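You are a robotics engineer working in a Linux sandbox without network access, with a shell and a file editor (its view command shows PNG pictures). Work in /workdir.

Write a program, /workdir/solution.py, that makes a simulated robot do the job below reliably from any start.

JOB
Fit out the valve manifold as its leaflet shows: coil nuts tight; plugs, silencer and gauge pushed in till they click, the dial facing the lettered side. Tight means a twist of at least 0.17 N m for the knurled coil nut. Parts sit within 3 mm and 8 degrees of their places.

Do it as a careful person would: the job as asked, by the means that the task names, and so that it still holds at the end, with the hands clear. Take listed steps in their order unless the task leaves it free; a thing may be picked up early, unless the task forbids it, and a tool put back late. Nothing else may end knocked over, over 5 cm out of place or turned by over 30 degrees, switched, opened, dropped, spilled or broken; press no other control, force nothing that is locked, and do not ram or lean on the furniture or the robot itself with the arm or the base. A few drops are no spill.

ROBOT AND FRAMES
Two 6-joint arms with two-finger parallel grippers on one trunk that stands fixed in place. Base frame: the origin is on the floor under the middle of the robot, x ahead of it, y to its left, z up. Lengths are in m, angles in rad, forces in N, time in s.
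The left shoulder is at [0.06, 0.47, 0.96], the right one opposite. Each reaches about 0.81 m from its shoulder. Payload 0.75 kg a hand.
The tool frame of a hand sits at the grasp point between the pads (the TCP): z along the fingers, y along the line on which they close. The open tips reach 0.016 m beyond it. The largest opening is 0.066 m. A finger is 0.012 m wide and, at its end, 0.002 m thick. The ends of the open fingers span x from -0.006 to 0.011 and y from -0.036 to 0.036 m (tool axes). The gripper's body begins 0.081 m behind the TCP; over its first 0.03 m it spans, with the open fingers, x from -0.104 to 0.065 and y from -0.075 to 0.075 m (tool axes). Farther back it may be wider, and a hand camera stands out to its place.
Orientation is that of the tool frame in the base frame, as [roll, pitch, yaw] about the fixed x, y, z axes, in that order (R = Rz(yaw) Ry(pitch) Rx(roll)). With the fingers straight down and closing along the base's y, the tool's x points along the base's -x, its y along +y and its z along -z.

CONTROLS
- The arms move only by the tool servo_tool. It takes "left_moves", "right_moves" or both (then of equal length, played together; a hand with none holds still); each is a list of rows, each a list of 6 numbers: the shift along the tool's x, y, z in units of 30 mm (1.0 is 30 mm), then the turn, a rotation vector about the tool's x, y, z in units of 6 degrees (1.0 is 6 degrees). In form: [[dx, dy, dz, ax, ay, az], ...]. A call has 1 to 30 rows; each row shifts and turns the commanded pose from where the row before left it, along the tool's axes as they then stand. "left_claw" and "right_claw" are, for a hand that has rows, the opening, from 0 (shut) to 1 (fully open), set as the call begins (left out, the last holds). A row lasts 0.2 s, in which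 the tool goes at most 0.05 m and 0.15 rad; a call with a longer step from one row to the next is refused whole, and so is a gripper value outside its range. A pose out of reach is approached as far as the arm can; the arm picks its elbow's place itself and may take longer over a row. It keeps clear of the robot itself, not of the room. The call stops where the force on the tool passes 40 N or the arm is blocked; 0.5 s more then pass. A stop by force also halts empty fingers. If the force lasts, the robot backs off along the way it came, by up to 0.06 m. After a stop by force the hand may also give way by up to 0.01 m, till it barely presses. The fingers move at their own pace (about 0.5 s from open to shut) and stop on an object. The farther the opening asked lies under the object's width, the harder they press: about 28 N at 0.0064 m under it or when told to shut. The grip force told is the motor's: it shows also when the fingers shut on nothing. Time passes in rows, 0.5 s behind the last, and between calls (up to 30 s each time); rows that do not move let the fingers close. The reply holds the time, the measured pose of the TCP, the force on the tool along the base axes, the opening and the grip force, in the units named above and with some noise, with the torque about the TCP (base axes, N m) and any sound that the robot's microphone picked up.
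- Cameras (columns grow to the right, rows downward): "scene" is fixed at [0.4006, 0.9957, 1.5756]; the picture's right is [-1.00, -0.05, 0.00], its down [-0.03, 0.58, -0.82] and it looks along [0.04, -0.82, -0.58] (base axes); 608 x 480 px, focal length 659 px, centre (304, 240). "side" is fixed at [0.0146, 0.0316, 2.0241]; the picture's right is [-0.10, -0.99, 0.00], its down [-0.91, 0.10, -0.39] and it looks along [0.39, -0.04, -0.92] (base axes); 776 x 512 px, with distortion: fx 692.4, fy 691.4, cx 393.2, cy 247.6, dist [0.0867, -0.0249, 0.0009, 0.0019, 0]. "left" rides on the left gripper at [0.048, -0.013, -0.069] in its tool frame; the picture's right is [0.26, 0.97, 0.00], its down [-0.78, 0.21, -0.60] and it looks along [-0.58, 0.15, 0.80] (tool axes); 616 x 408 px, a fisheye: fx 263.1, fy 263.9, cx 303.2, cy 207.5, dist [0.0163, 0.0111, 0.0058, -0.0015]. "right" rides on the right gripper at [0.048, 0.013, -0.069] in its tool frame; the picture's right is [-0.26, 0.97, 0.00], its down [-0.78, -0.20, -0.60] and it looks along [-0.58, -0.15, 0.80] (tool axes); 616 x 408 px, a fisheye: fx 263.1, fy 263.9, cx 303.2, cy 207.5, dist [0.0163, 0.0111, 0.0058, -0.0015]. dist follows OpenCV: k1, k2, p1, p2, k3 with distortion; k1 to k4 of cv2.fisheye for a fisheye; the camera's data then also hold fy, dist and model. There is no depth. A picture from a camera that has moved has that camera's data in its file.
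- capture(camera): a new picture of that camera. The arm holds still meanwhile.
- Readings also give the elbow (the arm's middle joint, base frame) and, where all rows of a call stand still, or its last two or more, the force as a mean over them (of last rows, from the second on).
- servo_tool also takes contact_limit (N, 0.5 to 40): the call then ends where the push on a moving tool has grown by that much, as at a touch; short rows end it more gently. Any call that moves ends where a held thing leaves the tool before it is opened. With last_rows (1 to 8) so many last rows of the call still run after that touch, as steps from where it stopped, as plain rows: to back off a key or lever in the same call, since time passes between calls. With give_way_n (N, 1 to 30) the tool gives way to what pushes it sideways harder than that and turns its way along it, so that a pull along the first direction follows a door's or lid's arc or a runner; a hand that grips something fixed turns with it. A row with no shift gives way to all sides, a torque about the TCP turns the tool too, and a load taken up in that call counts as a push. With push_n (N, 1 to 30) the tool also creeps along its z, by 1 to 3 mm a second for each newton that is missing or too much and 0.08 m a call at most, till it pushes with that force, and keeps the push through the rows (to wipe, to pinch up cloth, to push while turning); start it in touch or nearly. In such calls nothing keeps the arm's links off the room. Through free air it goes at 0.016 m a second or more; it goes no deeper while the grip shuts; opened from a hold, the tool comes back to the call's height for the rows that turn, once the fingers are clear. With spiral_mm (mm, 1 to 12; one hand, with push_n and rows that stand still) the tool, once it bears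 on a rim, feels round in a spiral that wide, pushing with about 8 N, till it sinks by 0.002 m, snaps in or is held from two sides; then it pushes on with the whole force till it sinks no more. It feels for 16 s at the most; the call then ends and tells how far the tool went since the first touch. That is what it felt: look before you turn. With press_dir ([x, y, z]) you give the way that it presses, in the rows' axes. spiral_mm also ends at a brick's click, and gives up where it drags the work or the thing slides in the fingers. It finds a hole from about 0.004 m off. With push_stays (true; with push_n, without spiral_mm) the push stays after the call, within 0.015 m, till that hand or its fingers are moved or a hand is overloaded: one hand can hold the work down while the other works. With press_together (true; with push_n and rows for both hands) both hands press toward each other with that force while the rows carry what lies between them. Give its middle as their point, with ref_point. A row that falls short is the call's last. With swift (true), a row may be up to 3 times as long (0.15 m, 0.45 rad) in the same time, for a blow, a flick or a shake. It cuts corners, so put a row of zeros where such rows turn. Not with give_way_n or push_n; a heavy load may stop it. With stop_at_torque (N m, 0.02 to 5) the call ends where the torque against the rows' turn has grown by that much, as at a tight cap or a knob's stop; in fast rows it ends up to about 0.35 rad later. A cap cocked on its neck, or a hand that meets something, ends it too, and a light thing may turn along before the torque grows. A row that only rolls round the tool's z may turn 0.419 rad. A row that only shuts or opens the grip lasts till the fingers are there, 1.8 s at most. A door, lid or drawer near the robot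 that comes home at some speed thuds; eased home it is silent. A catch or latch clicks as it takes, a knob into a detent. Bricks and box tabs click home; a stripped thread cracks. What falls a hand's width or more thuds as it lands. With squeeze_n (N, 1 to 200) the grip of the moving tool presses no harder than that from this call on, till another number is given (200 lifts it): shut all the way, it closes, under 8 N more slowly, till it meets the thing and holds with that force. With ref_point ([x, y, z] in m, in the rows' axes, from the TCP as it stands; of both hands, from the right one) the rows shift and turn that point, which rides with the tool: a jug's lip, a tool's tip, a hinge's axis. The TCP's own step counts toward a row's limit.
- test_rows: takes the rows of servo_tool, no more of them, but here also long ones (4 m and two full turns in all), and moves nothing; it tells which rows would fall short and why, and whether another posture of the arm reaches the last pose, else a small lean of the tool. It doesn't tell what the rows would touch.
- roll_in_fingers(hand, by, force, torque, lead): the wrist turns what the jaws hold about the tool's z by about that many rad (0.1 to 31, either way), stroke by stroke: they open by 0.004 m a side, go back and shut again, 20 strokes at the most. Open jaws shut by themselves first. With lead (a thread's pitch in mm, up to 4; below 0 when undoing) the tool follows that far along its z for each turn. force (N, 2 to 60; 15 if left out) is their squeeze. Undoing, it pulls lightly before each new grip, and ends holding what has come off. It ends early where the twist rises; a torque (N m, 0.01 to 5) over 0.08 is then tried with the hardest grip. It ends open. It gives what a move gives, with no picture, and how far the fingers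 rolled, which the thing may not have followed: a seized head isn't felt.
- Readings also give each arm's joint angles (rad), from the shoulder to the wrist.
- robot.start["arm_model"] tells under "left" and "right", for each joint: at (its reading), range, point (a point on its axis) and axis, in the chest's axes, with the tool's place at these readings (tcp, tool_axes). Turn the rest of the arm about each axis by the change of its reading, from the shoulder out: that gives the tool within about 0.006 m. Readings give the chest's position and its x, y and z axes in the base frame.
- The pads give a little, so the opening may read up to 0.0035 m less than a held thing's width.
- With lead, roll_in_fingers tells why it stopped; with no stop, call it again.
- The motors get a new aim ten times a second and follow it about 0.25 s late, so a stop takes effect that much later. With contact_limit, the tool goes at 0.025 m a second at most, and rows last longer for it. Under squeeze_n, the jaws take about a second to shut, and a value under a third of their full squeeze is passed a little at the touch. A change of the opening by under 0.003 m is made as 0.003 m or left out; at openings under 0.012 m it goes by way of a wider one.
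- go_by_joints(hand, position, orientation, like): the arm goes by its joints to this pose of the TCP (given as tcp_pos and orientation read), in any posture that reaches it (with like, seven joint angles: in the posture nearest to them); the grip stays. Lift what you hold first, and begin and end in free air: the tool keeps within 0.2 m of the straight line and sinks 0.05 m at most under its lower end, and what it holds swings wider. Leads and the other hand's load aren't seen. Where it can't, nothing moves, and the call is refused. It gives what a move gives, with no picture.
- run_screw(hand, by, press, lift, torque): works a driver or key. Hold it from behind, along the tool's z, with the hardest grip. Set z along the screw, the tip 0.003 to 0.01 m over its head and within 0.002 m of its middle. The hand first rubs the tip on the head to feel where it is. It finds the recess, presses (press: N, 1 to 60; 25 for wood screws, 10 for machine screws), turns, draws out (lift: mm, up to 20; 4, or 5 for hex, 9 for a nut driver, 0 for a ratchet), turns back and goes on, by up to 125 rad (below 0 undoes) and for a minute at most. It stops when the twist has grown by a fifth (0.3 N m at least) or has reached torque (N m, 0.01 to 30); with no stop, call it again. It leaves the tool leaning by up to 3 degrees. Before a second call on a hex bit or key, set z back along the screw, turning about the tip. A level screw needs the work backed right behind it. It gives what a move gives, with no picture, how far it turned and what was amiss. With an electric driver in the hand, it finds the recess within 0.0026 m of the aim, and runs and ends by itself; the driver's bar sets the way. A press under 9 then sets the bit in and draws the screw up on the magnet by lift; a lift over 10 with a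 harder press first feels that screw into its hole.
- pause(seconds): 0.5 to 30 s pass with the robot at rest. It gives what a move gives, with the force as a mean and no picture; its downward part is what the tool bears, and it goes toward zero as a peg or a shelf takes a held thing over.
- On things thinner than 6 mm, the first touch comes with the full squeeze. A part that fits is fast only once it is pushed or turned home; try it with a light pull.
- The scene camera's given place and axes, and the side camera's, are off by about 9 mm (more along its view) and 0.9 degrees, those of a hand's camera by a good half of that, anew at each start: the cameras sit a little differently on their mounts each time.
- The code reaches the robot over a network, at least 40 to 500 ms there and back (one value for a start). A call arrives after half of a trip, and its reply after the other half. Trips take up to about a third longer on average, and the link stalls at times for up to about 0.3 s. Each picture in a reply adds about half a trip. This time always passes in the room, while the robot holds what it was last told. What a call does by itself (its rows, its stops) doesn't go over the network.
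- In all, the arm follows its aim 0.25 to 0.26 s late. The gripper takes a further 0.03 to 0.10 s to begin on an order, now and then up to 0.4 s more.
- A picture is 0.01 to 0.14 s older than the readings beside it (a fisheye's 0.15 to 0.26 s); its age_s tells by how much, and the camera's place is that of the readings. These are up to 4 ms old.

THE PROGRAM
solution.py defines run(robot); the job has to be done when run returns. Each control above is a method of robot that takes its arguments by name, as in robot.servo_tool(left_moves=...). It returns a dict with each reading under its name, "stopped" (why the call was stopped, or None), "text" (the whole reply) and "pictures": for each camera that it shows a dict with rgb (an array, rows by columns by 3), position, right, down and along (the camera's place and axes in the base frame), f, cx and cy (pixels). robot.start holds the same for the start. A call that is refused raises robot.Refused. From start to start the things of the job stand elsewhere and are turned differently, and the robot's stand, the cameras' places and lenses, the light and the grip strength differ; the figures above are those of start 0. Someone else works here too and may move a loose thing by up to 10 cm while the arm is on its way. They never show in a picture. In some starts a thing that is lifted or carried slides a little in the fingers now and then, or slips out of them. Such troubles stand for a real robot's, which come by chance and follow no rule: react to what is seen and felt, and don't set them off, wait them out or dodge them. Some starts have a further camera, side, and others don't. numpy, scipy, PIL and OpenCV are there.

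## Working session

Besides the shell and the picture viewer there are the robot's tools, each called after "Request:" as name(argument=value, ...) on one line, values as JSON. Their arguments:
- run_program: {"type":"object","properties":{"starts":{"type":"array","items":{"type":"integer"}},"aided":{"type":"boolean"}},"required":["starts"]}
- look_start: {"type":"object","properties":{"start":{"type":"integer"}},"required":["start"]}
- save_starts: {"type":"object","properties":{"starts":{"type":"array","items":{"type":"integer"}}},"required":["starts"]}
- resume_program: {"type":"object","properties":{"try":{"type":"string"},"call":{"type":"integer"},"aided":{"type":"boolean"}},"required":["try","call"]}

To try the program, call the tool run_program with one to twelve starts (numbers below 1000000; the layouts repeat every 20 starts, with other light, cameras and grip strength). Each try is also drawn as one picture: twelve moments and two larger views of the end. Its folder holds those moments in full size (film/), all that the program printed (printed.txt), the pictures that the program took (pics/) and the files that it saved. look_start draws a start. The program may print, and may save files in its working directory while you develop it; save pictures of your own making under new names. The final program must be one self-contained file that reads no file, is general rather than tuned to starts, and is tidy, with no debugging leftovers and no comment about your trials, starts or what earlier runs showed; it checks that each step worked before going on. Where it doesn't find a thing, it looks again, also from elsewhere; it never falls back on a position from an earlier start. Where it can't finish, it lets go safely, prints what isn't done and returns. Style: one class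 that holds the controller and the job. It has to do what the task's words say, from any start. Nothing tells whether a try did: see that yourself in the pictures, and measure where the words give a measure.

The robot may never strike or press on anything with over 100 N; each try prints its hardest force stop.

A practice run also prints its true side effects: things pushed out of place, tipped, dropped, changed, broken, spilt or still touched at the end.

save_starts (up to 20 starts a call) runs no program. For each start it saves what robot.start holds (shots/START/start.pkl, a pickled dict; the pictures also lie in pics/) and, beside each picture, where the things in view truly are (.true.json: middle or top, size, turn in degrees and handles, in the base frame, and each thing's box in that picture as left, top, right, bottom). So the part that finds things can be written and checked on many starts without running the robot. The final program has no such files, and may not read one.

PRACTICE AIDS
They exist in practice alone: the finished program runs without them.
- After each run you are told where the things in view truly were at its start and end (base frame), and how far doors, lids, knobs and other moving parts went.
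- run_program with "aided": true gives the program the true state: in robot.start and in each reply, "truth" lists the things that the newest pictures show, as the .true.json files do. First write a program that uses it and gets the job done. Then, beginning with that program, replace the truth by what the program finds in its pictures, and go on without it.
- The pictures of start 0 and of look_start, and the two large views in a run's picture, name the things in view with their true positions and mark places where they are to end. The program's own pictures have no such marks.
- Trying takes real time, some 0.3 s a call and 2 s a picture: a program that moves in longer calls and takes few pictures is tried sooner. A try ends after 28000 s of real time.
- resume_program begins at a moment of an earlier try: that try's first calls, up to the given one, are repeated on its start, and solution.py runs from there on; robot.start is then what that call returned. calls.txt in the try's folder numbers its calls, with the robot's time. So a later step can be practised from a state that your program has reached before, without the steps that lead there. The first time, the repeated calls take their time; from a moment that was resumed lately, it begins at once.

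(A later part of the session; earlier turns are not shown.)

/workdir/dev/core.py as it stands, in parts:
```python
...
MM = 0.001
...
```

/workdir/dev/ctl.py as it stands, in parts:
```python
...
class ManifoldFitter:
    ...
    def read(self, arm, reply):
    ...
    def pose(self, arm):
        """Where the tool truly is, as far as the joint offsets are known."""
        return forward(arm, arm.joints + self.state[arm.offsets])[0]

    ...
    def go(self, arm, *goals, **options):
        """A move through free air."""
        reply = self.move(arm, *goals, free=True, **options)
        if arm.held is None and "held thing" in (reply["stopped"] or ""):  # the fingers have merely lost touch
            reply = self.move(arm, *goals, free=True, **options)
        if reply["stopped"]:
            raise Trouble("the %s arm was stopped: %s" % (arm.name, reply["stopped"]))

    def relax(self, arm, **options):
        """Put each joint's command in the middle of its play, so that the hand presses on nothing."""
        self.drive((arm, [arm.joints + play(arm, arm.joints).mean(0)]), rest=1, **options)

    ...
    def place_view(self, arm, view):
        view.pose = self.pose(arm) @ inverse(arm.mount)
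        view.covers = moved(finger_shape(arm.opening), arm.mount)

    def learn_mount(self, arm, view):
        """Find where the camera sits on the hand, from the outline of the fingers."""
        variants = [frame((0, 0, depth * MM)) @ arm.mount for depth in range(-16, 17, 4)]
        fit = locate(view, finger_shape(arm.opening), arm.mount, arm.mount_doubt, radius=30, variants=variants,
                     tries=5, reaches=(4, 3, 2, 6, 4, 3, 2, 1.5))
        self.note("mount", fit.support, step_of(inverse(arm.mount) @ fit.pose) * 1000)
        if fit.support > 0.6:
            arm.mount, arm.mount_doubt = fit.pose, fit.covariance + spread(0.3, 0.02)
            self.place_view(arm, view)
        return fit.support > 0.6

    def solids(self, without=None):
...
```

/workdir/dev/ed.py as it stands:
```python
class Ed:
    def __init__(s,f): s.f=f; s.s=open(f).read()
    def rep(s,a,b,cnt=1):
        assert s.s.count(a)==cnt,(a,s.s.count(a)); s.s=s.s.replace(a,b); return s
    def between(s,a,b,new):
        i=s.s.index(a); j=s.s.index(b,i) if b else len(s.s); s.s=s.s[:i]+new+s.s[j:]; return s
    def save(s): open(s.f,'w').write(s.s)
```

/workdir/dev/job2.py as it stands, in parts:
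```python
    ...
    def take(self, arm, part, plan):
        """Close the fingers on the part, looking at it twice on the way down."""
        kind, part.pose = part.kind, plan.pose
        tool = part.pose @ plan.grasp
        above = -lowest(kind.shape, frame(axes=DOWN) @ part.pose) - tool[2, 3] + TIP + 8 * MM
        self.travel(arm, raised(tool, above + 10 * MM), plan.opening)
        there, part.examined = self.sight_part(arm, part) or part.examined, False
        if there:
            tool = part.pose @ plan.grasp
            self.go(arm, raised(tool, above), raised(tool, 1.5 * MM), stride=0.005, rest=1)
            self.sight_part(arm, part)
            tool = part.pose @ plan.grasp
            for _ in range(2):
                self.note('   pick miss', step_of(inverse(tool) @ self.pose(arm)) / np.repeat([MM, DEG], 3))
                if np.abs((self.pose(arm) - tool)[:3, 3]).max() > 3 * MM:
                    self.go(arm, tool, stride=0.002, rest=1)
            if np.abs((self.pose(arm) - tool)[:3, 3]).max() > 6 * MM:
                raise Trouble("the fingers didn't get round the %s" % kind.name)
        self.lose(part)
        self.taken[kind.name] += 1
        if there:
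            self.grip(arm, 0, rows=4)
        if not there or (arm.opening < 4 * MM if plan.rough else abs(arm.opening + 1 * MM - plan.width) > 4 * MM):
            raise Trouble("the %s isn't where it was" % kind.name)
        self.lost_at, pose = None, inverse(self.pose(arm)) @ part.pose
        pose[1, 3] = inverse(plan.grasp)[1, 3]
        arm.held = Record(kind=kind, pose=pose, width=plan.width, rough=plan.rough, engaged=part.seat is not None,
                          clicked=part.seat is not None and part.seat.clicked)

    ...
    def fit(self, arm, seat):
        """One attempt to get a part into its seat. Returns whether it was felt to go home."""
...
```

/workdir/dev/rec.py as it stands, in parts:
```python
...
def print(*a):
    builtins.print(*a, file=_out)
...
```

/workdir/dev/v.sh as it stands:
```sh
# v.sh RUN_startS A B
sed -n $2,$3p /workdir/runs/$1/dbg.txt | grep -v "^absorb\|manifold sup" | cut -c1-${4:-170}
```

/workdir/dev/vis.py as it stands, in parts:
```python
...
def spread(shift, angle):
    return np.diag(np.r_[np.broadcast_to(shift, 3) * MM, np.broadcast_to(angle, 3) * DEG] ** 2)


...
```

```bash
cd /workdir/dev; sh v.sh 045_start85 995 1036 200;  sh v.sh 045_start85 1150 1200 200; grep -n "def grasps" -A60 kin.py det.py vis.py | head -120
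```

```text
 #501[1129] r servo 13 claw=1.00 p [ 343.5 -347.9  934.6] F [8 4 0] w 65.3 g 0 Tz 0.03 
spot plug [ 413.02 -322.68  762.96] 0.2 0.45 0.89 105
 #503[1134] r servo 9 claw=1.00 p [ 429.8 -319.6  823.7] F [1 0 4] w 65.3 g 0 Tz -0.07 
spot plug [ 419.18 -320.18  764.85] 0.29 0.36 0.82 78
spot plug [731.6   19.16 765.51] 0.01 0.29 0.94 120
fit163 plug sup 0.91 1.0 149 [ 418.5  -320.99  750.27] [-14.05  93.41  12.95]
spot plug [ 418.5  -320.99  750.27] 94.18 0.91 1.0 149
plan False  75.46 [-0.01  0.    0.01  0.    1.57 -0.  ] [ 0.42 -0.32  0.75] 94 -> [ 0.42 -0.31  0.75] 90
 #505[1148] r servo 11 claw=0.42 p [ 428.2 -318.9  793.9] F [0 1 4] w 27.4 g 0 Tz 0.04 
fit164 plug sup 0.88 0.99 148 [ 417.66 -322.01  751.42] [-13.93  93.96  12.73]
 #507[1151] r servo 9  p [ 429.5 -319.6  767.1] F [-3 -1 21] w 27.7 g 0 Tz -0.02 
fit165 plug sup 0.79 0.98 147 [ 417.56 -322.    753.21] [-13.86  94.08  12.34]
   pick miss [-0.45 -1.11 -5.3   0.23 -0.23 -0.57]
 #509[1153] r servo 4  p [ 429.6 -319.6  767. ] F [-6 -4 28] w 27.7 g 0 Tz 0.03 
   pick miss [-0.56 -1.13 -5.21  0.27 -0.35 -0.4 ]
 #510[1154] r servo 4  p [ 429.5 -319.5  767.2] F [0 0 8] w 27.7 g 0 Tz -0.09 stopped in row 4 (right hand): the force on the tool passed its limit at 42 N (the reading
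fitting the plug in port B: the right arm was stopped: stopped in row 4 (right hand): the force on the tool passed its limit at 42 N (the readings are from after the stop); the commanded pose is now t
 #511[1155] r servo 2 claw=0.66 p [ 429.2 -317.9  767.4] F [-3 -1  0] w 43.6 g 0 Tz -0.06 
 #512[1157] r servo 5  p [ 429.4 -319.1  811.7] F [ 0  1 -7] w 43.6 g 0 Tz -0.01 
plan False  75.64 [-0.01  0.    0.01  0.    1.57 -0.  ] [ 0.42 -0.32  0.75] 95 -> [ 0.42 -0.31  0.75] 90
 #513[1167] r servo 9 claw=0.42 p [ 429.4 -319.7  800. ] F [2 1 5] w 27.4 g 0 Tz 0.01 
fit166 plug sup 0.89 1.0 149 [ 417.42 -322.1   751.7 ] [-13.84  94.7   12.61]
 #515[1170] r servo 10  p [ 427.4 -319.5  767.1] F [-2 -1 18] w 27.7 g 0 Tz -0.06 
fit167 plug sup 0.81 0.98 147 [ 417.5  -321.78  753.32] [-13.65  94.79  12.15]
   pick miss [ 1.77 -0.57 -5.11 -0.04 -0.09 -0.72]
 #517[1172] r servo 4  p [ 428.  -319.5  766.9] F [-24 -10  30] w 27.7 g 1 Tz -0.15 
   pick miss [ 1.16 -0.74 -4.97  0.11  0.13  0.65]
 #518[1174] r servo 4  p [ 427.8 -319.5  767.2] F [2 1 6] w 27.4 g 0 Tz -0.07 stopped in row 3 (right hand): the force on the tool passed its limit at 40 N (the reading
fitting the plug in port B: the right arm was stopped: stopped in row 3 (right hand): the force on the tool passed its limit at 40 N (the readings are from after the stop); the commanded pose is now t
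 #519[1175] r servo 2 claw=0.66 p [ 427.  -317.4  767.4] F [-2  1  1] w 43.2 g 0 Tz -0.04 
 #520[1177] r servo 5  p [ 428.2 -318.2  811.1] F [ 0  0 -7] w 43.6 g 0 Tz -0.02 
plan False  75.82 [-0.01 -0.    0.01  0.    1.57 -0.  ] [ 0.42 -0.32  0.75] 96 -> [ 0.42 -0.31  0.75] 90
 #521[1187] r servo 9 claw=0.42 p [ 429.3 -319.2  801.3] F [1 0 4] w 28.4 g 0 Tz -0.02 
fit168 plug sup 0.86 0.99 150 [ 417.64 -322.29  751.63] [-13.83  94.77  12.52]
 #523[1190] r servo 10  p [ 428.8 -320.5  767. ] F [-1 -1 25] w 28.4 g 0 Tz -0.05 
fit169 plug sup 0.78 0.99 146 [ 417.69 -321.96  753.44] [-13.81  96.4   11.88]
   pick miss [ 1.23 -1.65 -5.25  0.3  -1.73 -0.45]
 #525[1192] r servo 4  p [ 429.3 -320.3  767.1] F [-18  -9  26] w 28.7 g 1 Tz -0.05 
   pick miss [ 0.67 -1.6  -5.42  0.28 -0.52 -0.27]
 #526[1193] r servo 4  p [ 429.3 -320.2  767.2] F [2 1 5] w 28.4 g 0 Tz -0.03 stopped in row 3 (right hand): the force on the tool passed its limit at 40 N (the reading
fitting the plug in port B: the right arm was stopped: stopped in row 3 (right hand): the force on the tool passed its limit at 40 N (the readings are from after the stop); the commanded pose is now t
 #527[1195] r servo 2 claw=0.67 p [ 428.8 -318.9  767.4] F [2 2 2] w 44.2 g 0 Tz -0.02 
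 #604[1403] r servo 4  p [ 429.7 -318.3  767.1] F [1 1 5] w 28.1 g 0 Tz 0.02 stopped in row 4 (right hand): the force on the tool passed its limit at 45 N (the reading
fitting the plug in port B: the right arm was stopped: stopped in row 4 (right hand): the force on the tool passed its limit at 45 N (the readings are from after the stop); the commanded pose is now t
 #605[1405] r servo 2 claw=0.67 p [ 429.1 -316.6  767.3] F [-1  1  0] w 43.9 g 0 Tz -0.08 
 #606[1407] r servo 5  p [ 429.9 -317.1  811.2] F [ 0  0 -7] w 43.9 g 0 Tz 0.08 
plan False  75.98 [-0.01 -0.    0.01  0.    1.57  0.  ] [ 0.42 -0.32  0.75] 96 -> [ 0.42 -0.31  0.75] 90
 #607[1419] r servo 9 claw=0.42 p [ 429.2 -320.5  797.7] F [2 0 5] w 28.1 g 0 Tz 0.04 
fit190 plug sup 0.87 0.99 147 [ 418.58 -321.87  751.78] [-13.76  95.93  12.28]
 #609[1422] r servo 9  p [ 431.8 -316.7  767.5] F [ 0  0 16] w 28.1 g 0 Tz -0.08 
fit191 plug sup 0.82 0.99 146 [ 418.72 -321.95  753.29] [-13.59  96.04  11.89]
   pick miss [-1.79  1.44 -6.2  -0.04 -0.12 -0.09]
 #611[1425] r servo 5  p [ 431.8 -316.9  767.2] F [ 0  0 27] w 28.1 g 0 Tz -0.11 
   pick miss [-1.75  1.25 -5.9  -0.08 -0.8  -0.1 ]
 #612[1426] r servo 5  p [ 431.9 -317.   767.3] F [-5 -2 31] w 28.1 g 0 Tz -0.07 
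 #613[1428] r servo 4 claw=0.00 p [ 433.9 -323.1  766.9] F [-3 -6 32] w 14.2 g 33 Tz -0.10 
 #614[1430] r servo 5  p [ 426.4 -322.1  791.2] F [ 0  1 -7] w 14.2 g 33 Tz -0.05 
 #615[1434] r servo 17  p [ 429.6 -314.4  798.5] F [2 0 5] w 14.2 g 33 Tz 0.02 
fit192 held plug sup 0.1 0.75 126 [ 411.95 -306.03  786.58] [ 23.61  87.48 -23.81]
   held change [-3.36 -1.57 -6.92  0.49  0.01 -0.01]
 #617[1437] r servo 10  p [ 428.  -316.4  767.1] F [-1  0 15] w 14.2 g 33 Tz 0.03 
   at [-0.57  0.18 -0.31]
 #618[1440] r servo 2 claw=0.46 p [ 428.1 -315.9  767.3] F [2 1 0] w 30.4 g 0 Tz -0.06 
 #619[1441] r servo 5  p [ 424.9 -317.9  804.2] F [-1  0 -8] w 30.4 g 0 Tz 0.00 
plan True  33.44 [ 0.01  0.    0.02 -0.   -2.27  0.  ] [ 0.42 -0.31  0.75] 90 -> [ 0.4  -0.08  0.8 ] 0
 #620[1450] r servo 30 claw=0.42 p [ 431.6 -318.6  885.7] F [-13  -1   0] w 27.4 g 0 Tz -0.09 
 #621[1452] r servo 8 claw=0.42 p [ 431.1 -320.3  796.2] F [0 0 3] w 27.4 g 0 Tz 0.12 
fit193 plug sup 0.86 0.96 111 [ 407.5  -302.49  755.97] [110.29 -24.54 115.6 ]
 #623[1456] r servo 9  p [ 424.2 -308.4  770.8] F [-9 -2  5] w 27.4 g 0 Tz 0.08 
fit194 plug sup 0.81 0.96 92 [ 407.68 -302.5   756.13] [112.72 -24.19 114.85]
   pick miss [-0.07 -1.38 -1.75  0.98  2.25  0.81]
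   pick miss [-0.07 -1.38 -1.75  0.98  2.25  0.81]
 #625[1458] r servo 4 claw=0.00 p [ 424.3 -307.9  770.4] F [-10  -1   4] w 13.9 g 33 Tz 0.09 
 #626[1460] r servo 5  p [ 424.9 -308.   810. ] F [ 1  1 -7] w 13.9 g 33 Tz -0.09 
 #627[1466] r servo 30  p [388.3 -76.4 872. ] F [-1 -2  3] w 13.9 g 33 Tz -0.25 
 #628[1467] r servo 1  p [388.5 -76.3 870. ] F [-1 -2  4] w 13.9 g 33 Tz -0.26 
fit195 held plug sup 0.46 0.79 56 [398.26 -77.36 857.1 ] [ -8.14   1.19 166.85]
   held change [ 4.48 -0.64  4.41  0.27  4.21 -0.08]
   line [ 1.63  3.4  55.7 ]
 #630[1471] r servo 10  p [386.8 -80.6 840.3] F [-1  1  4] w 13.9 g 33 Tz -0.14 
   at [-0.66 -1.43 26.15]
fit197 held plug sup 0.48 0.8 57 [396.72 -81.63 827.06] [ -8.41   1.44 166.77]
   held change [ 4.07 -0.73  4.32  0.3   5.66 -0.11]
   line [-0.16 -1.56 25.44]
 #632[1473] r servo 3  p [387.8 -77.7 832.9] F [-5 -8  3] w 13.9 g 33 Tz -0.26 
   at [ 0.64  1.2  18.16]
 #633[1474] r servo 4  p [388.9 -76.9 827.2] F [-4 -9  9] w 13.9 g 33 Tz -0.18 
   at [ 1.97  2.11 12.46]
 #634[1476] r servo 5  p [388.8 -76.  868. ] F [ 1  1 -6] w 13.9 g 33 Tz 0.21 
kin.py:89:def grasps(kind, pose):
kin.py-90-    """The proper ways to take a part as it lies: its pose, the tool's pose on it, the width, and a rank."""
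kin.py-91-    standing, floor, poses = tilt(pose) < 30 * DEG, lowest(kind.shape, pose), [pose]
kin.py-92-    if kind.round and abs(pose[2, 2]) > 0.7:
kin.py-93-        poses = [pose @ upright((0, 0, 0), yaw) for yaw in YAWS]
kin.py-94-    elif kind.round:
kin.py-95-        poses = [pose @ upright((0, 0, 0), np.arctan2(pose[2, 1], pose[2, 0]) + yaw) for yaw in (0, np.pi)]
kin.py-96-    for pose, (rank, (yaw, offset, width)) in product(poses, enumerate(kind.grips)):
kin.py-97-        for lean in np.arange(-180, 180, 10 if standing else 5) * DEG:
kin.py-98-            tool = pose @ frame((offset, 0, kind.waist), hand_axes(yaw, lean))
kin.py-99-            if tilt(tool) > 125 * DEG and abs(tool[2, 1]) < 0.4:
kin.py-100-                tool = reaching(tool, floor + 3 * MM) if standing else reaching(tool, floor + MM, 7 * MM)
kin.py-101-                yield Record(pose=pose, grasp=inverse(pose) @ tool, width=width, rank=rank, rough=False)
kin.py-102-
kin.py-103-
kin.py-104-def rough_grasps(kind, pose, chance):
kin.py-105-    """Ways to get hold of a part from any side and anywhere along it, just to move it elsewhere."""
kin.py-106-    points = np.vstack([apply(pose, part.edges[:, :3]) for part in kind.whole])
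kin.py-107-    for along in (kind.waist, kind.height - 3 * MM, -5 * MM if kind.tube else 3 * MM):
kin.py-108-        for yaw, lean in product(YAWS, np.array([0, 15, 29, 36, 43, 50]) * DEG):
kin.py-109-            tool = reaching(frame(apply(pose, along * UP), hand_axes(yaw, lean)), points[:, 2].min() + MM)
kin.py-110-            x, y, z = apply(inverse(tool), points).T
kin.py-111-            between = y[(z < TIP) & (np.abs(x - 3 * MM) < 5 * MM + 0.35 * (TIP - z))]
kin.py-112-            if len(between) and 5 * MM < np.ptp(between) < OPEN - 8 * MM:
kin.py-113-                tool = tool @ frame((0, (between.min() + between.max()) / 2, 0))
kin.py-114-                rank = (np.ptp(between) + 2 * abs(along - kind.waist)) / (4 * MM) + 3 * chance.random()
kin.py-115-                yield Record(pose=pose, grasp=inverse(pose) @ tool, width=np.ptp(between), rank=rank, rough=True)
kin.py-116-
kin.py-117-
kin.py-118-def best_move(ease, ways, places, spare, most_lean=55 * DEG):
kin.py-119-    """The best of the ways to take a part, with so much spare room between the fingers, and to set it at
kin.py-120-    one of the places (pose, cost); None if there is none."""
kin.py-121-    best = None
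kin.py-122-    ups, costs = np.reshape([pose[2, :3] for pose, _ in places], (-1, 3)), np.array([cost for _, cost in places])
kin.py-123-    for way in sorted(ways, key=lambda way: -tilt(way.pose @ way.grasp)):
kin.py-124-        leans = np.arccos(np.clip(-ups @ way.grasp[:3, 2], -1, 1))
kin.py-125-        least = np.where(leans < most_lean, costs + LEAN_COST * leans, np.inf)
kin.py-126-        start = way.rank + LEAN_COST * (np.pi - tilt(way.pose @ way.grasp))
kin.py-127-        for index in np.argsort(least):
kin.py-128-            if start + least[index] >= (np.inf if best is None else best.cost - 0.5):
kin.py-129-                break
kin.py-130-            start = way.rank + ease(way.pose @ way.grasp, way.width + spare)
kin.py-131-            if np.isfinite(start):
kin.py-132-                cost = start + costs[index] + ease(places[index][0] @ way.grasp, way.width + 8 * MM)
kin.py-133-                if cost < (np.inf if best is None else best.cost):
kin.py-134-                    best = Record(cost=cost, end=places[index][0], opening=way.width + spare, **vars(way))
kin.py-135-    return best
```

```bash
cd /workdir/dev; python3 - <<'E'
import re,glob,numpy as np
rows=[]
for d in sorted(glob.glob('/workdir/runs/04[015]_start*')):
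    L=open(d+'/dbg.txt').read().split('\n'); F=None; first=True
    for l in L:
        m=re.search(r'servo.* F \[([^\]]*)\]',l)
        if m: F=[float(x) for x in re.findall(r'-?\d+',m.group(1))]
        if l.startswith('plan'): first=True
        if 'pick miss' in l and first:
            first=False
            v=[float(x) for x in re.findall(r'-?\d+\.?\d*',l)]
            rows.append((d[-11:],F[2],v[2],v[0],v[1]))
a=np.array([r[1:] for r in rows]); print(len(a), np.percentile(a[:,0],[5,50,90,95,99]), np.percentile(a[:,1],[1,5,50,95,99]))
for r in rows:
    if r[1]>9 or r[2]<-3.5: print(r)
E
```

```text
554 [ 3.    4.    5.    7.   23.47] [-8.2948 -5.2305 -0.865   1.9035  2.8734]
('/040_start1', 28.0, -9.81, 1.95, -4.58)
('/040_start1', 30.0, -11.4, 0.51, -1.08)
('/040_start1', 22.0, -4.9, 0.25, -2.51)
('040_start16', 3.0, -5.69, -0.57, 0.81)
('040_start16', 2.0, -4.13, 2.16, 1.51)
('/040_start2', 4.0, -5.44, -1.71, 1.75)
('040_start23', 5.0, -3.88, -3.08, 3.5)
('040_start23', 6.0, -4.48, 1.58, -2.04)
('040_start23', 2.0, -5.36, -2.2, 1.54)
('040_start23', 4.0, -4.87, -0.52, 0.92)
('040_start23', 15.0, -25.85, -2.41, -11.24)
('040_start23', 6.0, -4.64, -1.53, 1.26)
('040_start27', 11.0, -12.1, 1.56, 0.79)
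('040_start31', 4.0, -5.06, -0.56, -2.11)
('/040_start4', 5.0, -3.66, -1.5, -2.69)
('040_start58', 4.0, -6.57, -0.4, 2.21)
('040_start58', 4.0, -5.69, 0.74, -2.3)
('/040_start6', 3.0, -6.6, -1.8, 2.82)
('/040_start6', 4.0, -3.54, -1.15, -0.71)
('040_start62', 26.0, -9.86, -1.34, 4.51)
('040_start62', 24.0, -9.27, 1.0, 4.12)
('/040_start9', 8.0, -5.22, -3.18, -1.36)
('041_start67', 5.0, -6.1, 0.81, -0.77)
('041_start67', 4.0, -4.17, 2.79, 0.85)
('041_start67', 3.0, -4.11, -0.32, 2.36)
('041_start67', 4.0, -5.49, 1.09, 0.81)
('041_start69', 3.0, -5.15, -0.81, 1.19)
('041_start75', 11.0, -7.43, -5.24, 3.94)
('041_start75', 11.0, -6.0, -4.57, 3.2)
('041_start76', 3.0, -3.79, -2.14, 2.38)
('041_start76', 4.0, -4.06, -0.72, -1.27)
('041_start76', 2.0, -3.72, -0.31, -0.37)
('045_start85', 21.0, -5.3, -0.45, -1.11)
('045_start85', 18.0, -5.11, 1.77, -0.57)
('045_start85', 25.0, -5.25, 1.23, -1.65)
('045_start85', 25.0, -5.71, 1.17, -0.45)
('045_start85', 16.0, -5.73, 0.96, -0.18)
('045_start85', 19.0, -6.07, -0.98, -0.08)
('045_start85', 16.0, -5.65, 0.57, -1.12)
('045_start85', 23.0, -5.52, 0.86, -1.13)
('045_start85', 20.0, -5.79, 1.17, -0.24)
('045_start85', 22.0, -5.59, 1.29, -0.77)
('045_start85', 17.0, -5.29, 3.25, 0.87)
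('045_start85', 20.0, -5.51, 0.55, -1.6)
('045_start85', 21.0, -5.21, 1.16, 0.2)
('045_start85', 16.0, -6.2, -1.79, 1.44)
```

```bash
cd /workdir/dev; python3 - <<'E'
from ed import Ed
Ed('job2.py').rep('''                if np.abs((self.pose(arm) - tool)[:3, 3]).max() > 3 * MM:
                    self.go(arm, tool, stride=0.002, rest=1)
            if np.abs((self.pose(arm) - tool)[:3, 3]).max() > 6 * MM:
''','''                if arm.force[2] > 14:  # the fingertips bear on something: go no deeper
                    self.relax(arm)
                    break
                if np.abs((self.pose(arm) - tool)[:3, 3]).max() > 3 * MM:
                    self.go(arm, tool, stride=0.002, rest=1)
            if np.any(np.abs((self.pose(arm) - tool)[:3, 3]) > np.array([6, 6, 7]) * MM):
''').save()
Ed('ctl.py').rep('''            arm.mount, arm.mount_doubt = fit.pose, fit.covariance + spread(0.3, 0.02)
            self.place_view(arm, view)
        return fit.support > 0.6
''','''            arm.mount = fit.pose
            self.place_view(arm, view)
        if fit.support > 0.87:
            arm.mount_doubt = fit.covariance + spread(0.3, 0.02)
''').save()
E
for s in 79 81 82; do echo == $s; grep -n "passed its limit\|not to be seen\|arm was stopped" ../runs/045_start$s/dbg.txt | cut -c1-170; done
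```

```text
== 79
570: #311[728] l servo 7  p [390.4  41.7 806.4] F [-2  3  1] w 14.1 g 27 Tz 0.07 stopped in row 3 (left hand): the force on the tool passed its limit at 40 N (the reading
571: #311[728] r servo 7  p [ 393.6 -107.2  808.6] F [ -6 -10   2] w 0.0 g 19 Tz 0.08 stopped in row 3 (left hand): the force on the tool passed its limit at 40 N (the re
704: #375[861] r servo 10 push_n=30.00 p [398.8 -85.4 819.5] F [-1 -1  1] w 12.2 g 27 Tz -0.01 stopped in row 10 (right hand): the force on the tool passed its limit at 4
835: #431[983] l servo 7  p [395.6 -33.2 782.6] F [ 1  0 -1] w 23.7 g 0 Tz -0.17 stopped in row 4 (right hand): the force on the tool passed its limit at 40 N (the readin
836: #431[983] r servo 7  p [ 422.2 -143.   784.9] F [ 6  4 -2] w 21.5 g 1 Tz -0.03 stopped in row 4 (right hand): the force on the tool passed its limit at 40 N (the rea
892:putting the manifold back: the manifold is not to be seen
== 81
823: #422[888] l servo 7  p [393.6 -24.8 781.4] F [ 4 -8 -1] w 23.8 g 0 Tz 0.01 stopped in row 3 (right hand): the force on the tool passed its limit at 40 N (the reading
824: #422[888] r servo 7  p [ 415.4 -137.6  781.2] F [ 5  4 -1] w 25.2 g 0 Tz -0.01 stopped in row 3 (right hand): the force on the tool passed its limit at 40 N (the rea
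== 82
626: #331[744] l servo 7  p [392.5  31.1 802.5] F [0 0 4] w 12.6 g 30 Tz 0.25 stopped in row 6 (left hand): the force on the tool passed its limit at 40 N (the readings
627: #331[744] r servo 7  p [ 393.  -113.8  804. ] F [ -4 -10   1] w 0.0 g 21 Tz 0.14 stopped in row 6 (left hand): the force on the tool passed its limit at 40 N (the re
```

```bash
cd /workdir/dev; sh v.sh 045_start79 535 625 175
```

```text
 #300[704] l servo 2 claw=0.00 p [374.8 173.1 807.5] F [-9  7  7] w 14.8 g 27 Tz 0.29 
 #301[706] r servo 5  p [373.7  35.  805.8] F [ -7 -10   5] w 33.3 g 0 Tz 0.21 
 #302[707] r servo 2 claw=0.00 p [374.   35.8 805.6] F [ -5 -10   6] w 18.5 g 27 Tz 0.17 
 #303[710] l servo 7  p [374.9 172.7 807.6] F [-9 14  3] w 14.8 g 27 Tz 0.27 
 #303[710] r servo 7  p [373.8  35.4 805.8] F [  7  21 -11] w 18.5 g 27 Tz 0.20 
   miss [0. 0. 0.] pull [ 1.11 -9.13  3.5 ]
   miss [0. 0. 0.] pull [ 1.11 -9.13  3.5 ]
 #304[712] l servo 7  p [375.1 153.4 807. ] F [-12  17   4] w 14.8 g 26 Tz 0.13 
 #304[712] r servo 7  p [376.8  16.5 806.6] F [ 10  24 -11] w 18.5 g 27 Tz 0.40 
   miss [1.93 0.47 0.62] pull [ 1.7  -9.14  3.81]
   miss [-0.53  0.08 -0.88] pull [ 0.98 -9.16  3.06]
 #305[714] l servo 7  p [377.  134.7 807.3] F [-14  17   4] w 14.8 g 27 Tz 0.25 
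 #305[714] r servo 7  p [379.9  -2.1 807.5] F [ 11  24 -12] w 18.5 g 27 Tz 0.38 
   miss [2.25 0.29 0.29] pull [ 2.4  -9.28  3.64]
   miss [-1.26 -0.27 -1.7 ] pull [ 0.61 -9.45  2.65]
 #306[717] l servo 7  p [379.5 116.2 806.9] F [-14  20   5] w 14.8 g 27 Tz 0.16 
 #306[717] r servo 7  p [382.2 -19.9 808. ] F [ 12  22 -10] w 18.9 g 27 Tz 0.41 
   miss [ 1.97 -0.17  0.67] pull [ 3.06 -9.6   3.84]
   miss [-1.18 -1.4  -2.26] pull [  0.1  -10.26   2.37]
 #307[719] l servo 7  p [381.5  96.6 806.5] F [-15  20   5] w 14.8 g 27 Tz 0.21 
 #307[719] r servo 7  p [384.9 -38.9 808.9] F [ 11  22 -11] w 18.9 g 27 Tz 0.10 
   miss [2.16 0.5  1.11] pull [ 3.66 -9.64  4.05]
   miss [-1.55 -1.29 -3.12] pull [ -0.5  -11.06   1.94]
 #308[722] l servo 7  p [382.4  78.  806.5] F [-16  19   5] w 14.8 g 27 Tz 0.24 
 #308[722] r servo 7  p [386.3 -57.8 809.4] F [ 12  22 -11] w 18.9 g 28 Tz 0.25 
   miss [3.48 0.28 1.13] pull [ 4.68 -9.95  4.07]
   miss [-0.52 -1.3  -3.58] pull [ -0.82 -11.74   1.71]
 #309[724] l servo 7  p [385.9  59.1 806.5] F [-13  18   6] w 14.8 g 26 Tz -0.29 
 #309[724] r servo 7  p [389.2 -76.5 810. ] F [ 13  22 -11] w 18.9 g 27 Tz 0.15 
   miss [2.21 0.28 1.08] pull [  5.29 -10.1    4.04]
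   miss [-1.05 -1.45 -4.26] pull [ -1.33 -12.56   1.37]
 #310[726] l servo 7  p [390.2  42.1 806.4] F [-20  26   6] w 14.4 g 27 Tz 0.15 
 #310[726] r servo 7  p [392.9 -97.5 810.7] F [10 16 -7] w 18.5 g 27 Tz 0.16 
   miss [ 0.04 -1.66  1.22] pull [  5.52 -10.87   4.11]
   miss [-2.33  0.67 -4.89] pull [ -1.97 -12.55   1.05]
 #311[728] l servo 7  p [390.4  41.7 806.4] F [-2  3  1] w 14.1 g 27 Tz 0.07 stopped in row 3 (left hand): the force on the tool passed its limit at 40 N (the readings
 #311[728] r servo 7  p [ 393.6 -107.2  808.6] F [ -6 -10   2] w 0.0 g 19 Tz 0.08 stopped in row 3 (left hand): the force on the tool passed its limit at 40 N (the readings
 #312[730] l servo 3  p [390.5  41.7 806.4] F [ 3 -2  1] w 14.1 g 27 Tz -0.07 
 #312[730] r servo 3  p [ 394.7 -106.9  807.9] F [ 2 -6 -3] w 0.0 g 19 Tz 0.20 
 #313[731] l servo 2 claw=0.55 p [390.4  41.1 807. ] F [ 1 -2 -2] w 35.9 g 0 Tz -0.07 
 #314[733] r servo 2 claw=0.55 p [ 391.8 -103.3  808.6] F [-3 -3 -3] w 35.9 g 0 Tz -0.01 
 #315[734] l servo 2  p [390.9  64.  840.6] F [ 7 -8 -6] w 35.9 g 0 Tz 0.15 
 #316[735] r servo 2  p [ 393.3 -122.   846.7] F [ 9  7 -5] w 35.9 g 0 Tz -0.20 
 #317[737] l servo 2 claw=0.52 p [389.7  65.3 840.6] F [ 9 -9 -6] w 32.9 g 0 Tz -0.03 
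slide miss [-3.03 47.04 -0.1   0.    0.   34.16]
 #319[740] r servo 2 claw=0.52 p [ 392.2 -122.8  846.9] F [ 6  5 -4] w 32.9 g 0 Tz -0.06 
slide miss [-3.75 46.88  0.01  0.    0.   29.01]
 #321[744] l servo 5  p [390.5  50.3 809.6] F [-5  6  4] w 32.9 g 0 Tz -0.23 
 #322[745] l servo 2 claw=0.00 p [390.3  49.  809.6] F [-7 10  7] w 14.8 g 27 Tz -0.01 
 #323[748] r servo 7  p [393.  -89.6 806.4] F [-7 -8  6] w 32.9 g 0 Tz 0.18 
 #324[749] r servo 2 claw=0.00 p [393.2 -88.6 806.4] F [-6 -9  6] w 18.5 g 27 Tz 0.00 
 #325[752] l servo 7  p [390.3  48.4 809.7] F [-9 18  4] w 14.8 g 27 Tz 0.17 
 #325[752] r servo 7  p [393.1 -89.  806.6] F [ 3 11 -9] w 18.5 g 27 Tz -0.11 
   miss [ 0. -0.  0.] pull [ 0.73 -9.17  3.5 ]
   miss [0. 0. 0.] pull [ 0.73 -9.17  3.5 ]
 #326[754] l servo 7  p [390.5  34.2 809.2] F [-12  18   2] w 14.8 g 27 Tz 0.38 
 #326[754] r servo 7  p [ 394.3 -102.4  807.4] F [ 12  19 -10] w 18.5 g 27 Tz 0.40 
   miss [ 1.69 -1.17  0.51] pull [ 1.36 -9.93  3.75]
   miss [-0.65 -1.95 -0.84] pull [  0.28 -10.15   3.08]
 #327[756] l servo 7  p [392.2  17.9 809.2] F [-16  25   5] w 14.8 g 27 Tz 0.41 
 #327[756] r servo 7  p [ 395.6 -117.5  807.7] F [10 18 -8] w 18.5 g 26 Tz 0.32 
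   miss [ 1.95 -0.17  0.59] pull [  1.93 -10.26   3.79]
   miss [-1.38 -2.19 -1.16] pull [ -0.45 -11.33   2.92]
 #328[759] l servo 7  p [394.1   2.2 809.2] F [-14  24   3] w 14.8 g 28 Tz 0.27 
 #328[759] r servo 7  p [ 396.9 -132.8  808. ] F [11 18 -8] w 18.5 g 27 Tz 0.09 
   miss [1.91 0.19 0.51] pull [  2.43 -10.42   3.75]
   miss [-2.1  -2.15 -1.41] pull [ -1.42 -12.58   2.8 ]
 #329[761] l servo 7  p [394.1   0.8 808.8] F [-15  22   2] w 14.8 g 27 Tz 0.39 
 #329[761] r servo 7  p [ 396.7 -133.8  807.9] F [12 20 -9] w 18.5 g 27 Tz 0.34 
   miss [1.91 1.59 0.9 ] pull [ 2.74 -9.95  3.95]
   miss [-1.91 -1.15 -1.3 ] pull [ -2.2  -13.36   2.85]
 #330[763] l servo 3  p [394.1   0.9 808.8] F [ 6 -3  3] w 14.8 g 27 Tz -0.14 
 #330[763] r servo 3  p [ 396.9 -133.7  807.9] F [-1 -3  0] w 18.5 g 26 Tz 0.09 
 #331[764] l servo 2 claw=0.55 p [394.4   1.8 808.4] F [-2  2 -1] w 35.5 g 0 Tz 0.01 
 #332[766] r servo 2 claw=0.55 p [ 396.3 -133.5  807.7] F [-2 -2 -1] w 35.5 g 0 Tz 0.05 
 #333[767] l servo 2  p [391.7  23.6 838. ] F [ 8 -9 -6] w 35.5 g 0 Tz 0.18 
 #334[769] r servo 2  p [ 395.1 -154.5  840.1] F [ 7  5 -5] w 35.5 g 0 Tz -0.15 
 #335[770] l servo 2 claw=0.52 p [391.2  24.3 838.1] F [ 8 -7 -6] w 35.5 g 0 Tz 0.18 
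slide miss [ 0.87  3.17 -0.01  0.    0.   41.85]
CHECKPOINT R call 336 clock 469
 #337[777] l servo 20  p [359.9 420.1 996.5] F [ 2  0 -7] w 35.5 g 0 Tz -0.01 
 #338[782] r servo 17 claw=1.00 p [ 465.7 -288.4  940.3] F [ 1  0 -5] w 65.5 g 0 Tz -0.03 
spot plug [ 517.41 -291.74  766.1 ] 0.42 0.95 0.95 98
spot plug [ 517.25 -211.14  765.43] 0.12 0.94 0.92 108
spot silencer [ 586.98 -291.93  767.12] 0.24 0.96 0.98 162
```

```bash
cd /workdir/dev; sh v.sh 045_start79 800 930 150
```

```text
   felt [ 0.65  0.75 -1.24]
 #416[944] r servo 2 claw=0.83 p [393.2   4.  839.5] F [6 9 2] w 54.8 g 0 Tz -0.05 
 #417[946] r servo 5  p [393.1   5.9 890. ] F [-2 -3 -6] w 54.8 g 0 Tz 0.06 
fit110 seated gauge sup 0.85 0.93 118 [394.78   3.15 798.5 ] [-0.49  0.1   2.02]
SEATED gauge in port P [ 0.29  0.05 -0.1  -0.24  0.65 -0.07]
   reverse False
CHECKPOINT gaugeinportP call 418 clock 695
slide miss [-122.17  -31.14   -2.12    0.      0.     37.83]
 #419[954] r servo 19  p [ 357.9 -420.7  997. ] F [10  2  0] w 54.8 g 0 Tz -0.03 
 #420[955] l servo 2 claw=0.36 p [ 360.5  421.  1002.5] F [2 0 1] w 23.7 g 0 Tz -0.03 
 #421[961] l servo 23  p [337.1 -24.1 809.5] F [ 0 -2  4] w 23.7 g 0 Tz 0.20 
slide miss [-121.76  -31.25   -2.59    0.      0.     37.44]
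 #423[964] r servo 2 claw=0.36 p [ 356.7 -421.6  996.3] F [6 3 0] w 23.7 g 0 Tz -0.01 
 #424[968] r servo 16  p [ 369.4 -166.4  820.3] F [2 3 4] w 23.7 g 0 Tz 0.04 
slide miss [-121.8   -31.38   -2.64    0.      0.     37.46]
 #426[971] l servo 5  p [360.7 -39.8 783.4] F [-5 10  4] w 23.7 g 0 Tz 0.22 
 #427[973] r servo 5  p [ 378.8 -155.8  784.6] F [-6 -7  3] w 23.7 g 0 Tz 0.01 
 #428[976] l servo 7  p [362.1 -40.4 782.7] F [-16   5   3] w 22.6 g 0 Tz 0.14 
 #428[976] r servo 7  p [ 384.1 -153.4  786.9] F [-8 -4  0] w 24.1 g 1 Tz 0.10 
   miss [0. 0. 0.] pull [11.63  2.96  3.5 ]
   miss [0. 0. 0.] pull [7.75 1.97 3.5 ]
 #429[978] l servo 7  p [377.6 -37.9 783.3] F [-19   7   4] w 22.2 g 0 Tz 0.30 
 #429[978] r servo 7  p [ 402.2 -147.9  786.8] F [-14  -8   4] w 23.7 g 9 Tz 0.06 
   miss [ 2.    2.27 -0.6 ] pull [11.9   3.53  3.2 ]
   miss [-1.16 -0.85  0.09] pull [7.29 1.6  3.54]
 #430[981] l servo 7  p [392.8 -33.8 783. ] F [-21   8   6] w 21.8 g 0 Tz 0.26 
 #430[981] r servo 7  p [ 417.8 -144.3  786.9] F [-17  -8   2] w 23.3 g 6 Tz 0.27 
   miss [ 4.39  3.01 -0.27] pull [12.84  3.97  3.36]
   miss [ 0.12  0.22 -0.09] pull [7.34 1.68 3.46]
 #431[983] l servo 7  p [395.6 -33.2 782.6] F [ 1  0 -1] w 23.7 g 0 Tz -0.17 stopped in row 4 (right hand): the force on the tool passed its limit at 
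 #431[983] r servo 7  p [ 422.2 -143.   784.9] F [ 6  4 -2] w 21.5 g 1 Tz -0.03 stopped in row 4 (right hand): the force on the tool passed its limit 
 #432[984] l servo 3  p [395.  -32.7 781.6] F [  6 -10  -4] w 23.7 g 0 Tz 0.13 
 #432[984] r servo 3  p [ 418.8 -144.7  782.3] F [ 8  7 -5] w 24.1 g 0 Tz 0.03 
 #433[986] l servo 2 claw=0.55 p [394.6 -32.8 781.8] F [ 0  1 -3] w 35.5 g 0 Tz -0.15 
 #434[987] r servo 2 claw=0.55 p [ 418.6 -145.1  782.6] F [ 2  3 -5] w 35.9 g 0 Tz -0.04 
 #435[989] l servo 2  p [373.4 -23.8 818.9] F [  6 -11  -7] w 35.5 g 0 Tz -0.24 
 #436[990] r servo 2  p [ 408.5 -154.7  827.3] F [ 8  9 -4] w 35.9 g 0 Tz -0.03 
 #437[991] l servo 2 claw=0.36 p [372.6 -22.  818.7] F [ 4 -6 -6] w 23.7 g 0 Tz -0.20 
slide miss [-87.99 -23.05  -2.64   0.     0.    37.46]
 #439[994] r servo 2 claw=0.36 p [ 407.2 -156.3  827.5] F [ 8  9 -4] w 24.1 g 0 Tz 0.01 
slide miss [-80.78 -21.6   -2.79   0.     0.    71.57]
 #441[997] l servo 6  p [395.3 -28.9 782.9] F [-5  9  5] w 23.7 g 0 Tz 0.23 
 #442[1000] r servo 7  p [ 420.2 -147.7  782.1] F [-8 -7  3] w 24.1 g 0 Tz 0.03 
 #443[1002] l servo 7  p [400.1 -27.7 783.3] F [-18  12   5] w 22.6 g 0 Tz -0.09 
 #443[1002] r servo 7  p [ 427.1 -146.   785.3] F [-6 -2  2] w 24.1 g 1 Tz 0.10 
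   miss [0. 0. 0.] pull [11.6   3.06  3.5 ]
   miss [0. 0. 0.] pull [7.74 2.04 3.5 ]
 #444[1004] l servo 7  p [413.9 -24.7 784.4] F [-21   8   4] w 22.2 g 0 Tz 0.23 
 #444[1004] r servo 7  p [ 442.3 -140.8  785.5] F [-18 -11   2] w 24.4 g 2 Tz 0.15 
   miss [ 2.8   2.27 -1.09] pull [12.17  3.44  2.95]
   miss [-0.32 -0.31 -0.19] pull [7.6  1.91 3.4 ]
 #445[1007] l servo 7  p [430.7 -19.5 785. ] F [-21   6   5] w 22.2 g 0 Tz 0.29 
 #445[1007] r servo 7  p [ 457.3 -134.7  786.6] F [-18  -9   5] w 24.8 g 3 Tz 0.12 
   miss [ 2.54  2.26 -1.64] pull [12.65  3.83  2.68]
   miss [-0.55 -1.59 -1.24] pull [7.27 1.33 2.88]
 #446[1010] l servo 7  p [449.  -13.5 784.7] F [-23   8   6] w 22.2 g 0 Tz 0.08 
 #446[1010] r servo 7  p [ 474.9 -132.2  786.8] F [-18 -11   2] w 24.8 g 2 Tz 0.08 
   miss [ 0.83  1.48 -1.4 ] pull [12.68  4.23  2.8 ]
   miss [-3.31  0.78 -1.46] pull [6.17 1.27 2.77]
 #447[1012] l servo 7  p [459.7  -9.5 783. ] F [-28  12   7] w 21.8 g 0 Tz 0.19 
 #447[1012] r servo 7  p [ 483.3 -125.9  785.5] F [-29 -17   8] w 25.5 g 4 Tz 0.24 
   miss [6.62 2.7  0.35] pull [14.61  4.01  3.68]
   miss [ 3.22 -0.56 -0.15] pull [7.25 1.42 3.43]
 #448[1015] l servo 7  p [481.4   1.1 783. ] F [ 2 -4  0] w 23.7 g 0 Tz 0.08 stopped in row 6 (right hand): the held thing left the tool; the commande
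 #448[1015] r servo 7  p [ 497.9 -119.3  786.8] F [1 0 1] w 23.7 g 2 Tz 0.01 stopped in row 6 (right hand): the held thing left the tool; the commande
 #449[1017] l servo 3  p [481.2   1.9 782.6] F [ 2 -4 -3] w 23.7 g 0 Tz 0.14 
 #449[1017] r servo 3  p [ 497.7 -119.5  786.7] F [ 0  1 -2] w 22.9 g 1 Tz 0.02 
 #450[1018] l servo 2 claw=0.55 p [478.8  -1.  783.1] F [ 0 -3 -2] w 35.5 g 0 Tz 0.17 
 #451[1020] r servo 2 claw=0.55 p [ 497.9 -118.7  787.4] F [ 4  3 -2] w 35.9 g 0 Tz 0.00 
 #452[1021] l servo 2  p [461.    9.8 820.7] F [  9 -11  -6] w 35.5 g 0 Tz -0.11 
 #453[1022] r servo 2  p [ 488.6 -127.9  830.9] F [10  8 -4] w 35.9 g 0 Tz -0.02 
 #454[1024] l servo 2 claw=0.36 p [460.3  10.5 820.8] F [  7 -10  -6] w 23.7 g 0 Tz -0.15 
 #456[1028] l servo 10  p [480.4  40.9 935.6] F [-13  12  -3] w 23.7 g 0 Tz 0.00 
 #458[1032] l servo 8  p [481.8 124.8 898. ] F [-6  4  0] w 23.7 g 0 Tz 0.01 
 #460[1037] l servo 14  p [466.5 -16.3 910.1] F [-10  16   0] w 23.7 g 0 Tz 0.01 
 #462[1040] l servo 8  p [492.6  25.7 896.8] F [ 14 -15  -2] w 23.7 g 0 Tz 0.02 
putting the manifold back: the manifold is not to be seen
 #464[1044] r servo 2 claw=0.79 p [ 487.8 -130.6  834.1] F [ 0  0 -3] w 51.8 g 0 Tz 0.04 
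 #465[1047] r servo 5  p [ 487.3 -132.   876.8] F [-2 -2 -6] w 51.8 g 0 Tz -0.01 
slide miss [-5.07  6.73 -2.79  0.    0.   71.57]
 #466[1052] l servo 19  p [357.9 420.6 993.5] F [10 -3 -1] w 23.7 g 0 Tz 0.00 
 #467[1056] r servo 16  p [ 359.3 -419.3  997.3] F [10  3  1] w 51.8 g 0 Tz 0.03 
```

```bash
cd /workdir/dev; sed -n 875,897p ../runs/045_start79/dbg.txt | cut -c1-170; ls ../runs/045_start79 | grep -v fit; cat tr.sh; sh tr.sh 045 | head -40
```

```text
 #448[1015] r servo 7  p [ 497.9 -119.3  786.8] F [1 0 1] w 23.7 g 2 Tz 0.01 stopped in row 6 (right hand): the held thing left the tool; the commanded pose is now the
 #449[1017] l servo 3  p [481.2   1.9 782.6] F [ 2 -4 -3] w 23.7 g 0 Tz 0.14 
 #449[1017] r servo 3  p [ 497.7 -119.5  786.7] F [ 0  1 -2] w 22.9 g 1 Tz 0.02 
 #450[1018] l servo 2 claw=0.55 p [478.8  -1.  783.1] F [ 0 -3 -2] w 35.5 g 0 Tz 0.17 
 #451[1020] r servo 2 claw=0.55 p [ 497.9 -118.7  787.4] F [ 4  3 -2] w 35.9 g 0 Tz 0.00 
 #452[1021] l servo 2  p [461.    9.8 820.7] F [  9 -11  -6] w 35.5 g 0 Tz -0.11 
 #453[1022] r servo 2  p [ 488.6 -127.9  830.9] F [10  8 -4] w 35.9 g 0 Tz -0.02 
 #454[1024] l servo 2 claw=0.36 p [460.3  10.5 820.8] F [  7 -10  -6] w 23.7 g 0 Tz -0.15 
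fit115 manifold sup 0.41  310 [542.57 -33.49 747.27] [-0.84  1.43 -0.22]
 #456[1028] l servo 10  p [480.4  40.9 935.6] F [-13  12  -3] w 23.7 g 0 Tz 0.00 
fit116 manifold sup 0.24  498 [540.2  -32.24 755.15] [-1.27 -1.59  2.1 ]
 #458[1032] l servo 8  p [481.8 124.8 898. ] F [-6  4  0] w 23.7 g 0 Tz 0.01 
fit117 manifold sup 0.36  302 [548.84 -33.23 754.44] [-3.48 -0.49  1.4 ]
 #460[1037] l servo 14  p [466.5 -16.3 910.1] F [-10  16   0] w 23.7 g 0 Tz 0.01 
fit118 manifold sup 0.27  539 [542.37 -32.8  744.56] [2.1  0.56 2.93]
 #462[1040] l servo 8  p [492.6  25.7 896.8] F [ 14 -15  -2] w 23.7 g 0 Tz 0.02 
fit119 manifold sup 0.23  413 [541.54 -34.5  751.86] [-0.05  1.05  2.  ]
putting the manifold back: the manifold is not to be seen
 #464[1044] r servo 2 claw=0.79 p [ 487.8 -130.6  834.1] F [ 0  0 -3] w 51.8 g 0 Tz 0.04 
 #465[1047] r servo 5  p [ 487.3 -132.   876.8] F [-2 -2 -6] w 51.8 g 0 Tz -0.01 
slide miss [-5.07  6.73 -2.79  0.    0.   71.57]
 #466[1052] l servo 19  p [357.9 420.6 993.5] F [10 -3 -1] w 23.7 g 0 Tz 0.00 
 #467[1056] r servo 16  p [ 359.3 -419.3  997.3] F [10  3  1] w 51.8 g 0 Tz 0.03 
calls.txt
ck_L.pkl
ck_R.pkl
ck_a.pkl
ck_coil1.pkl
ck_coil2.pkl
ck_coil3.pkl
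ck_coilnut1.pkl
ck_coilnut2.pkl
ck_coilnut3.pkl
ck_gaugeinportP.pkl
ck_pluginportA.pkl
ck_pluginportB.pkl
ck_silencerinportR.pkl
dbg.txt
film
film.png
log.pkl
pics
printed.txt
solution.py
views.pkl
# troubles of a batch of runs
for d in /workdir/runs/$1*; do echo "== $(basename $d) $(grep -h VARIANT $d/dbg.txt | head -1) snaps $(grep -c 'heard: snap' $d/dbg.txt) stops $(grep -c 'passed its limit' $d/dbg.txt)"; grep -n "^DROP\|^FAILED\|ROUGH\|^fitting\|^putting\|^clearing\|^survey\|^finding\|Given\|Not done\|Error\|heard: [^s]" $d/dbg.txt | sed 's/ #\([0-9]*\)\[\([0-9]*\).*heard/ #\1 heard/' | cut -c1-110 | head -${2:-14}; done
== 045_start79  snaps 4 stops 5
892:putting the manifold back: the manifold is not to be seen
== 045_start80  snaps 4 stops 0
458:fitting the coil nut 3: the coil nut slipped out of the fingers
478:fitting the coil nut 3: the coil nut slipped out of the fingers
== 045_start81  snaps 4 stops 2
402:fitting the coil nut 2: the coil nut slipped out of the fingers
424:fitting the coil nut 2: the coil nut slipped out of the fingers
== 045_start82  snaps 4 stops 2
192:fitting the coil 2: the coil isn't where it was
== 045_start83  snaps 4 stops 0
== 045_start84  snaps 4 stops 1
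== 045_start85  snaps 4 stops 26
303:fitting the coil nut 1: the coil nut isn't on its thread
333:plan False ROUGH 27.17 [-0.   -0.   -0.01 -0.37 -0.05 -3.12] [0.4  0.08 0.8 ] 178 -> [0.43 0.25 0.76] 178
956:fitting the plug in port B: the plug doesn't go on
1011:fitting the plug in port B: the right arm was stopped: stopped in row 4 (right hand): the force on the to
1023:fitting the plug in port B: the right arm was stopped: stopped in row 3 (right hand): the force on the to
1035:fitting the plug in port B: the right arm was stopped: stopped in row 3 (right hand): the force on the to
1045:fitting the plug in port B: the right arm was stopped: stopped in row 4 (right hand): the force on the to
1057:fitting the plug in port B: the right arm was stopped: stopped in row 4 (right hand): the force on the to
1069:fitting the plug in port B: the right arm was stopped: stopped in row 4 (right hand): the force on the to
1081:fitting the plug in port B: the right arm was stopped: stopped in row 4 (right hand): the force on the to
1091:fitting the plug in port B: the right arm was stopped: stopped in row 4 (right hand): the force on the to
1103:fitting the plug in port B: the right arm was stopped: stopped in row 4 (right hand): the force on the to
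1115:fitting the plug in port B: the right arm was stopped: stopped in row 3 (right hand): the force on the to
1127:fitting the plug in port B: the right arm was stopped: stopped in row 3 (right hand): the force on the to
== 045_start86  snaps 4 stops 0
== 045_start87  snaps 4 stops 0
== 045_start88  snaps 4 stops 0
192:fitting the coil 2: the coil isn't where it was
537:fitting the coil nut 3: the coil nut isn't on its thread
== 045_start89  snaps 4 stops 2
== 045_start90  snaps 4 stops 0
188:fitting the coil 2: the coil isn't where it was
307:fitting the coil nut 1: the coil nut slipped out of the fingers
```

```bash
cd /workdir/dev; python3 pic.py 045_start79 3 200 114 115 116 117 118 119; cat pic.py | head -30
```

```text
# pic.py RUN cols scale fitnumbers... : tiles crops round the green outline
import sys,cv2,numpy as np
from devtools import tile
run,cols,half=sys.argv[1],int(sys.argv[2]),int(sys.argv[3]); ims=[]
for n in sys.argv[4:]:
    r=run
    if ':' in n: r,n=n.split(':'); r=run.split('_')[0]+'_start'+r
    im=cv2.imread('/workdir/runs/%s/fit%03d.jpg'%(r,int(n)))
    m=(im[...,1].astype(int)-np.maximum(im[...,0],im[...,2])>110); ys,xs=np.nonzero(m)
    cy,cx=(int(np.median(ys)),int(np.median(xs))) if len(ys) else (400,600)
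    im=cv2.copyMakeBorder(im,half,half,half,half,0)[cy:cy+2*half,cx:cx+2*half].copy()
    im=cv2.resize(im,(1500//cols,1500//cols)) if 2*half>1500//cols else im
    cv2.putText(im,r[9:]+':'+n,(5,20),0,0.7,(0,255,255),2); ims.append(im)
tile(ims,'/tmp/a.jpg',cols)
```

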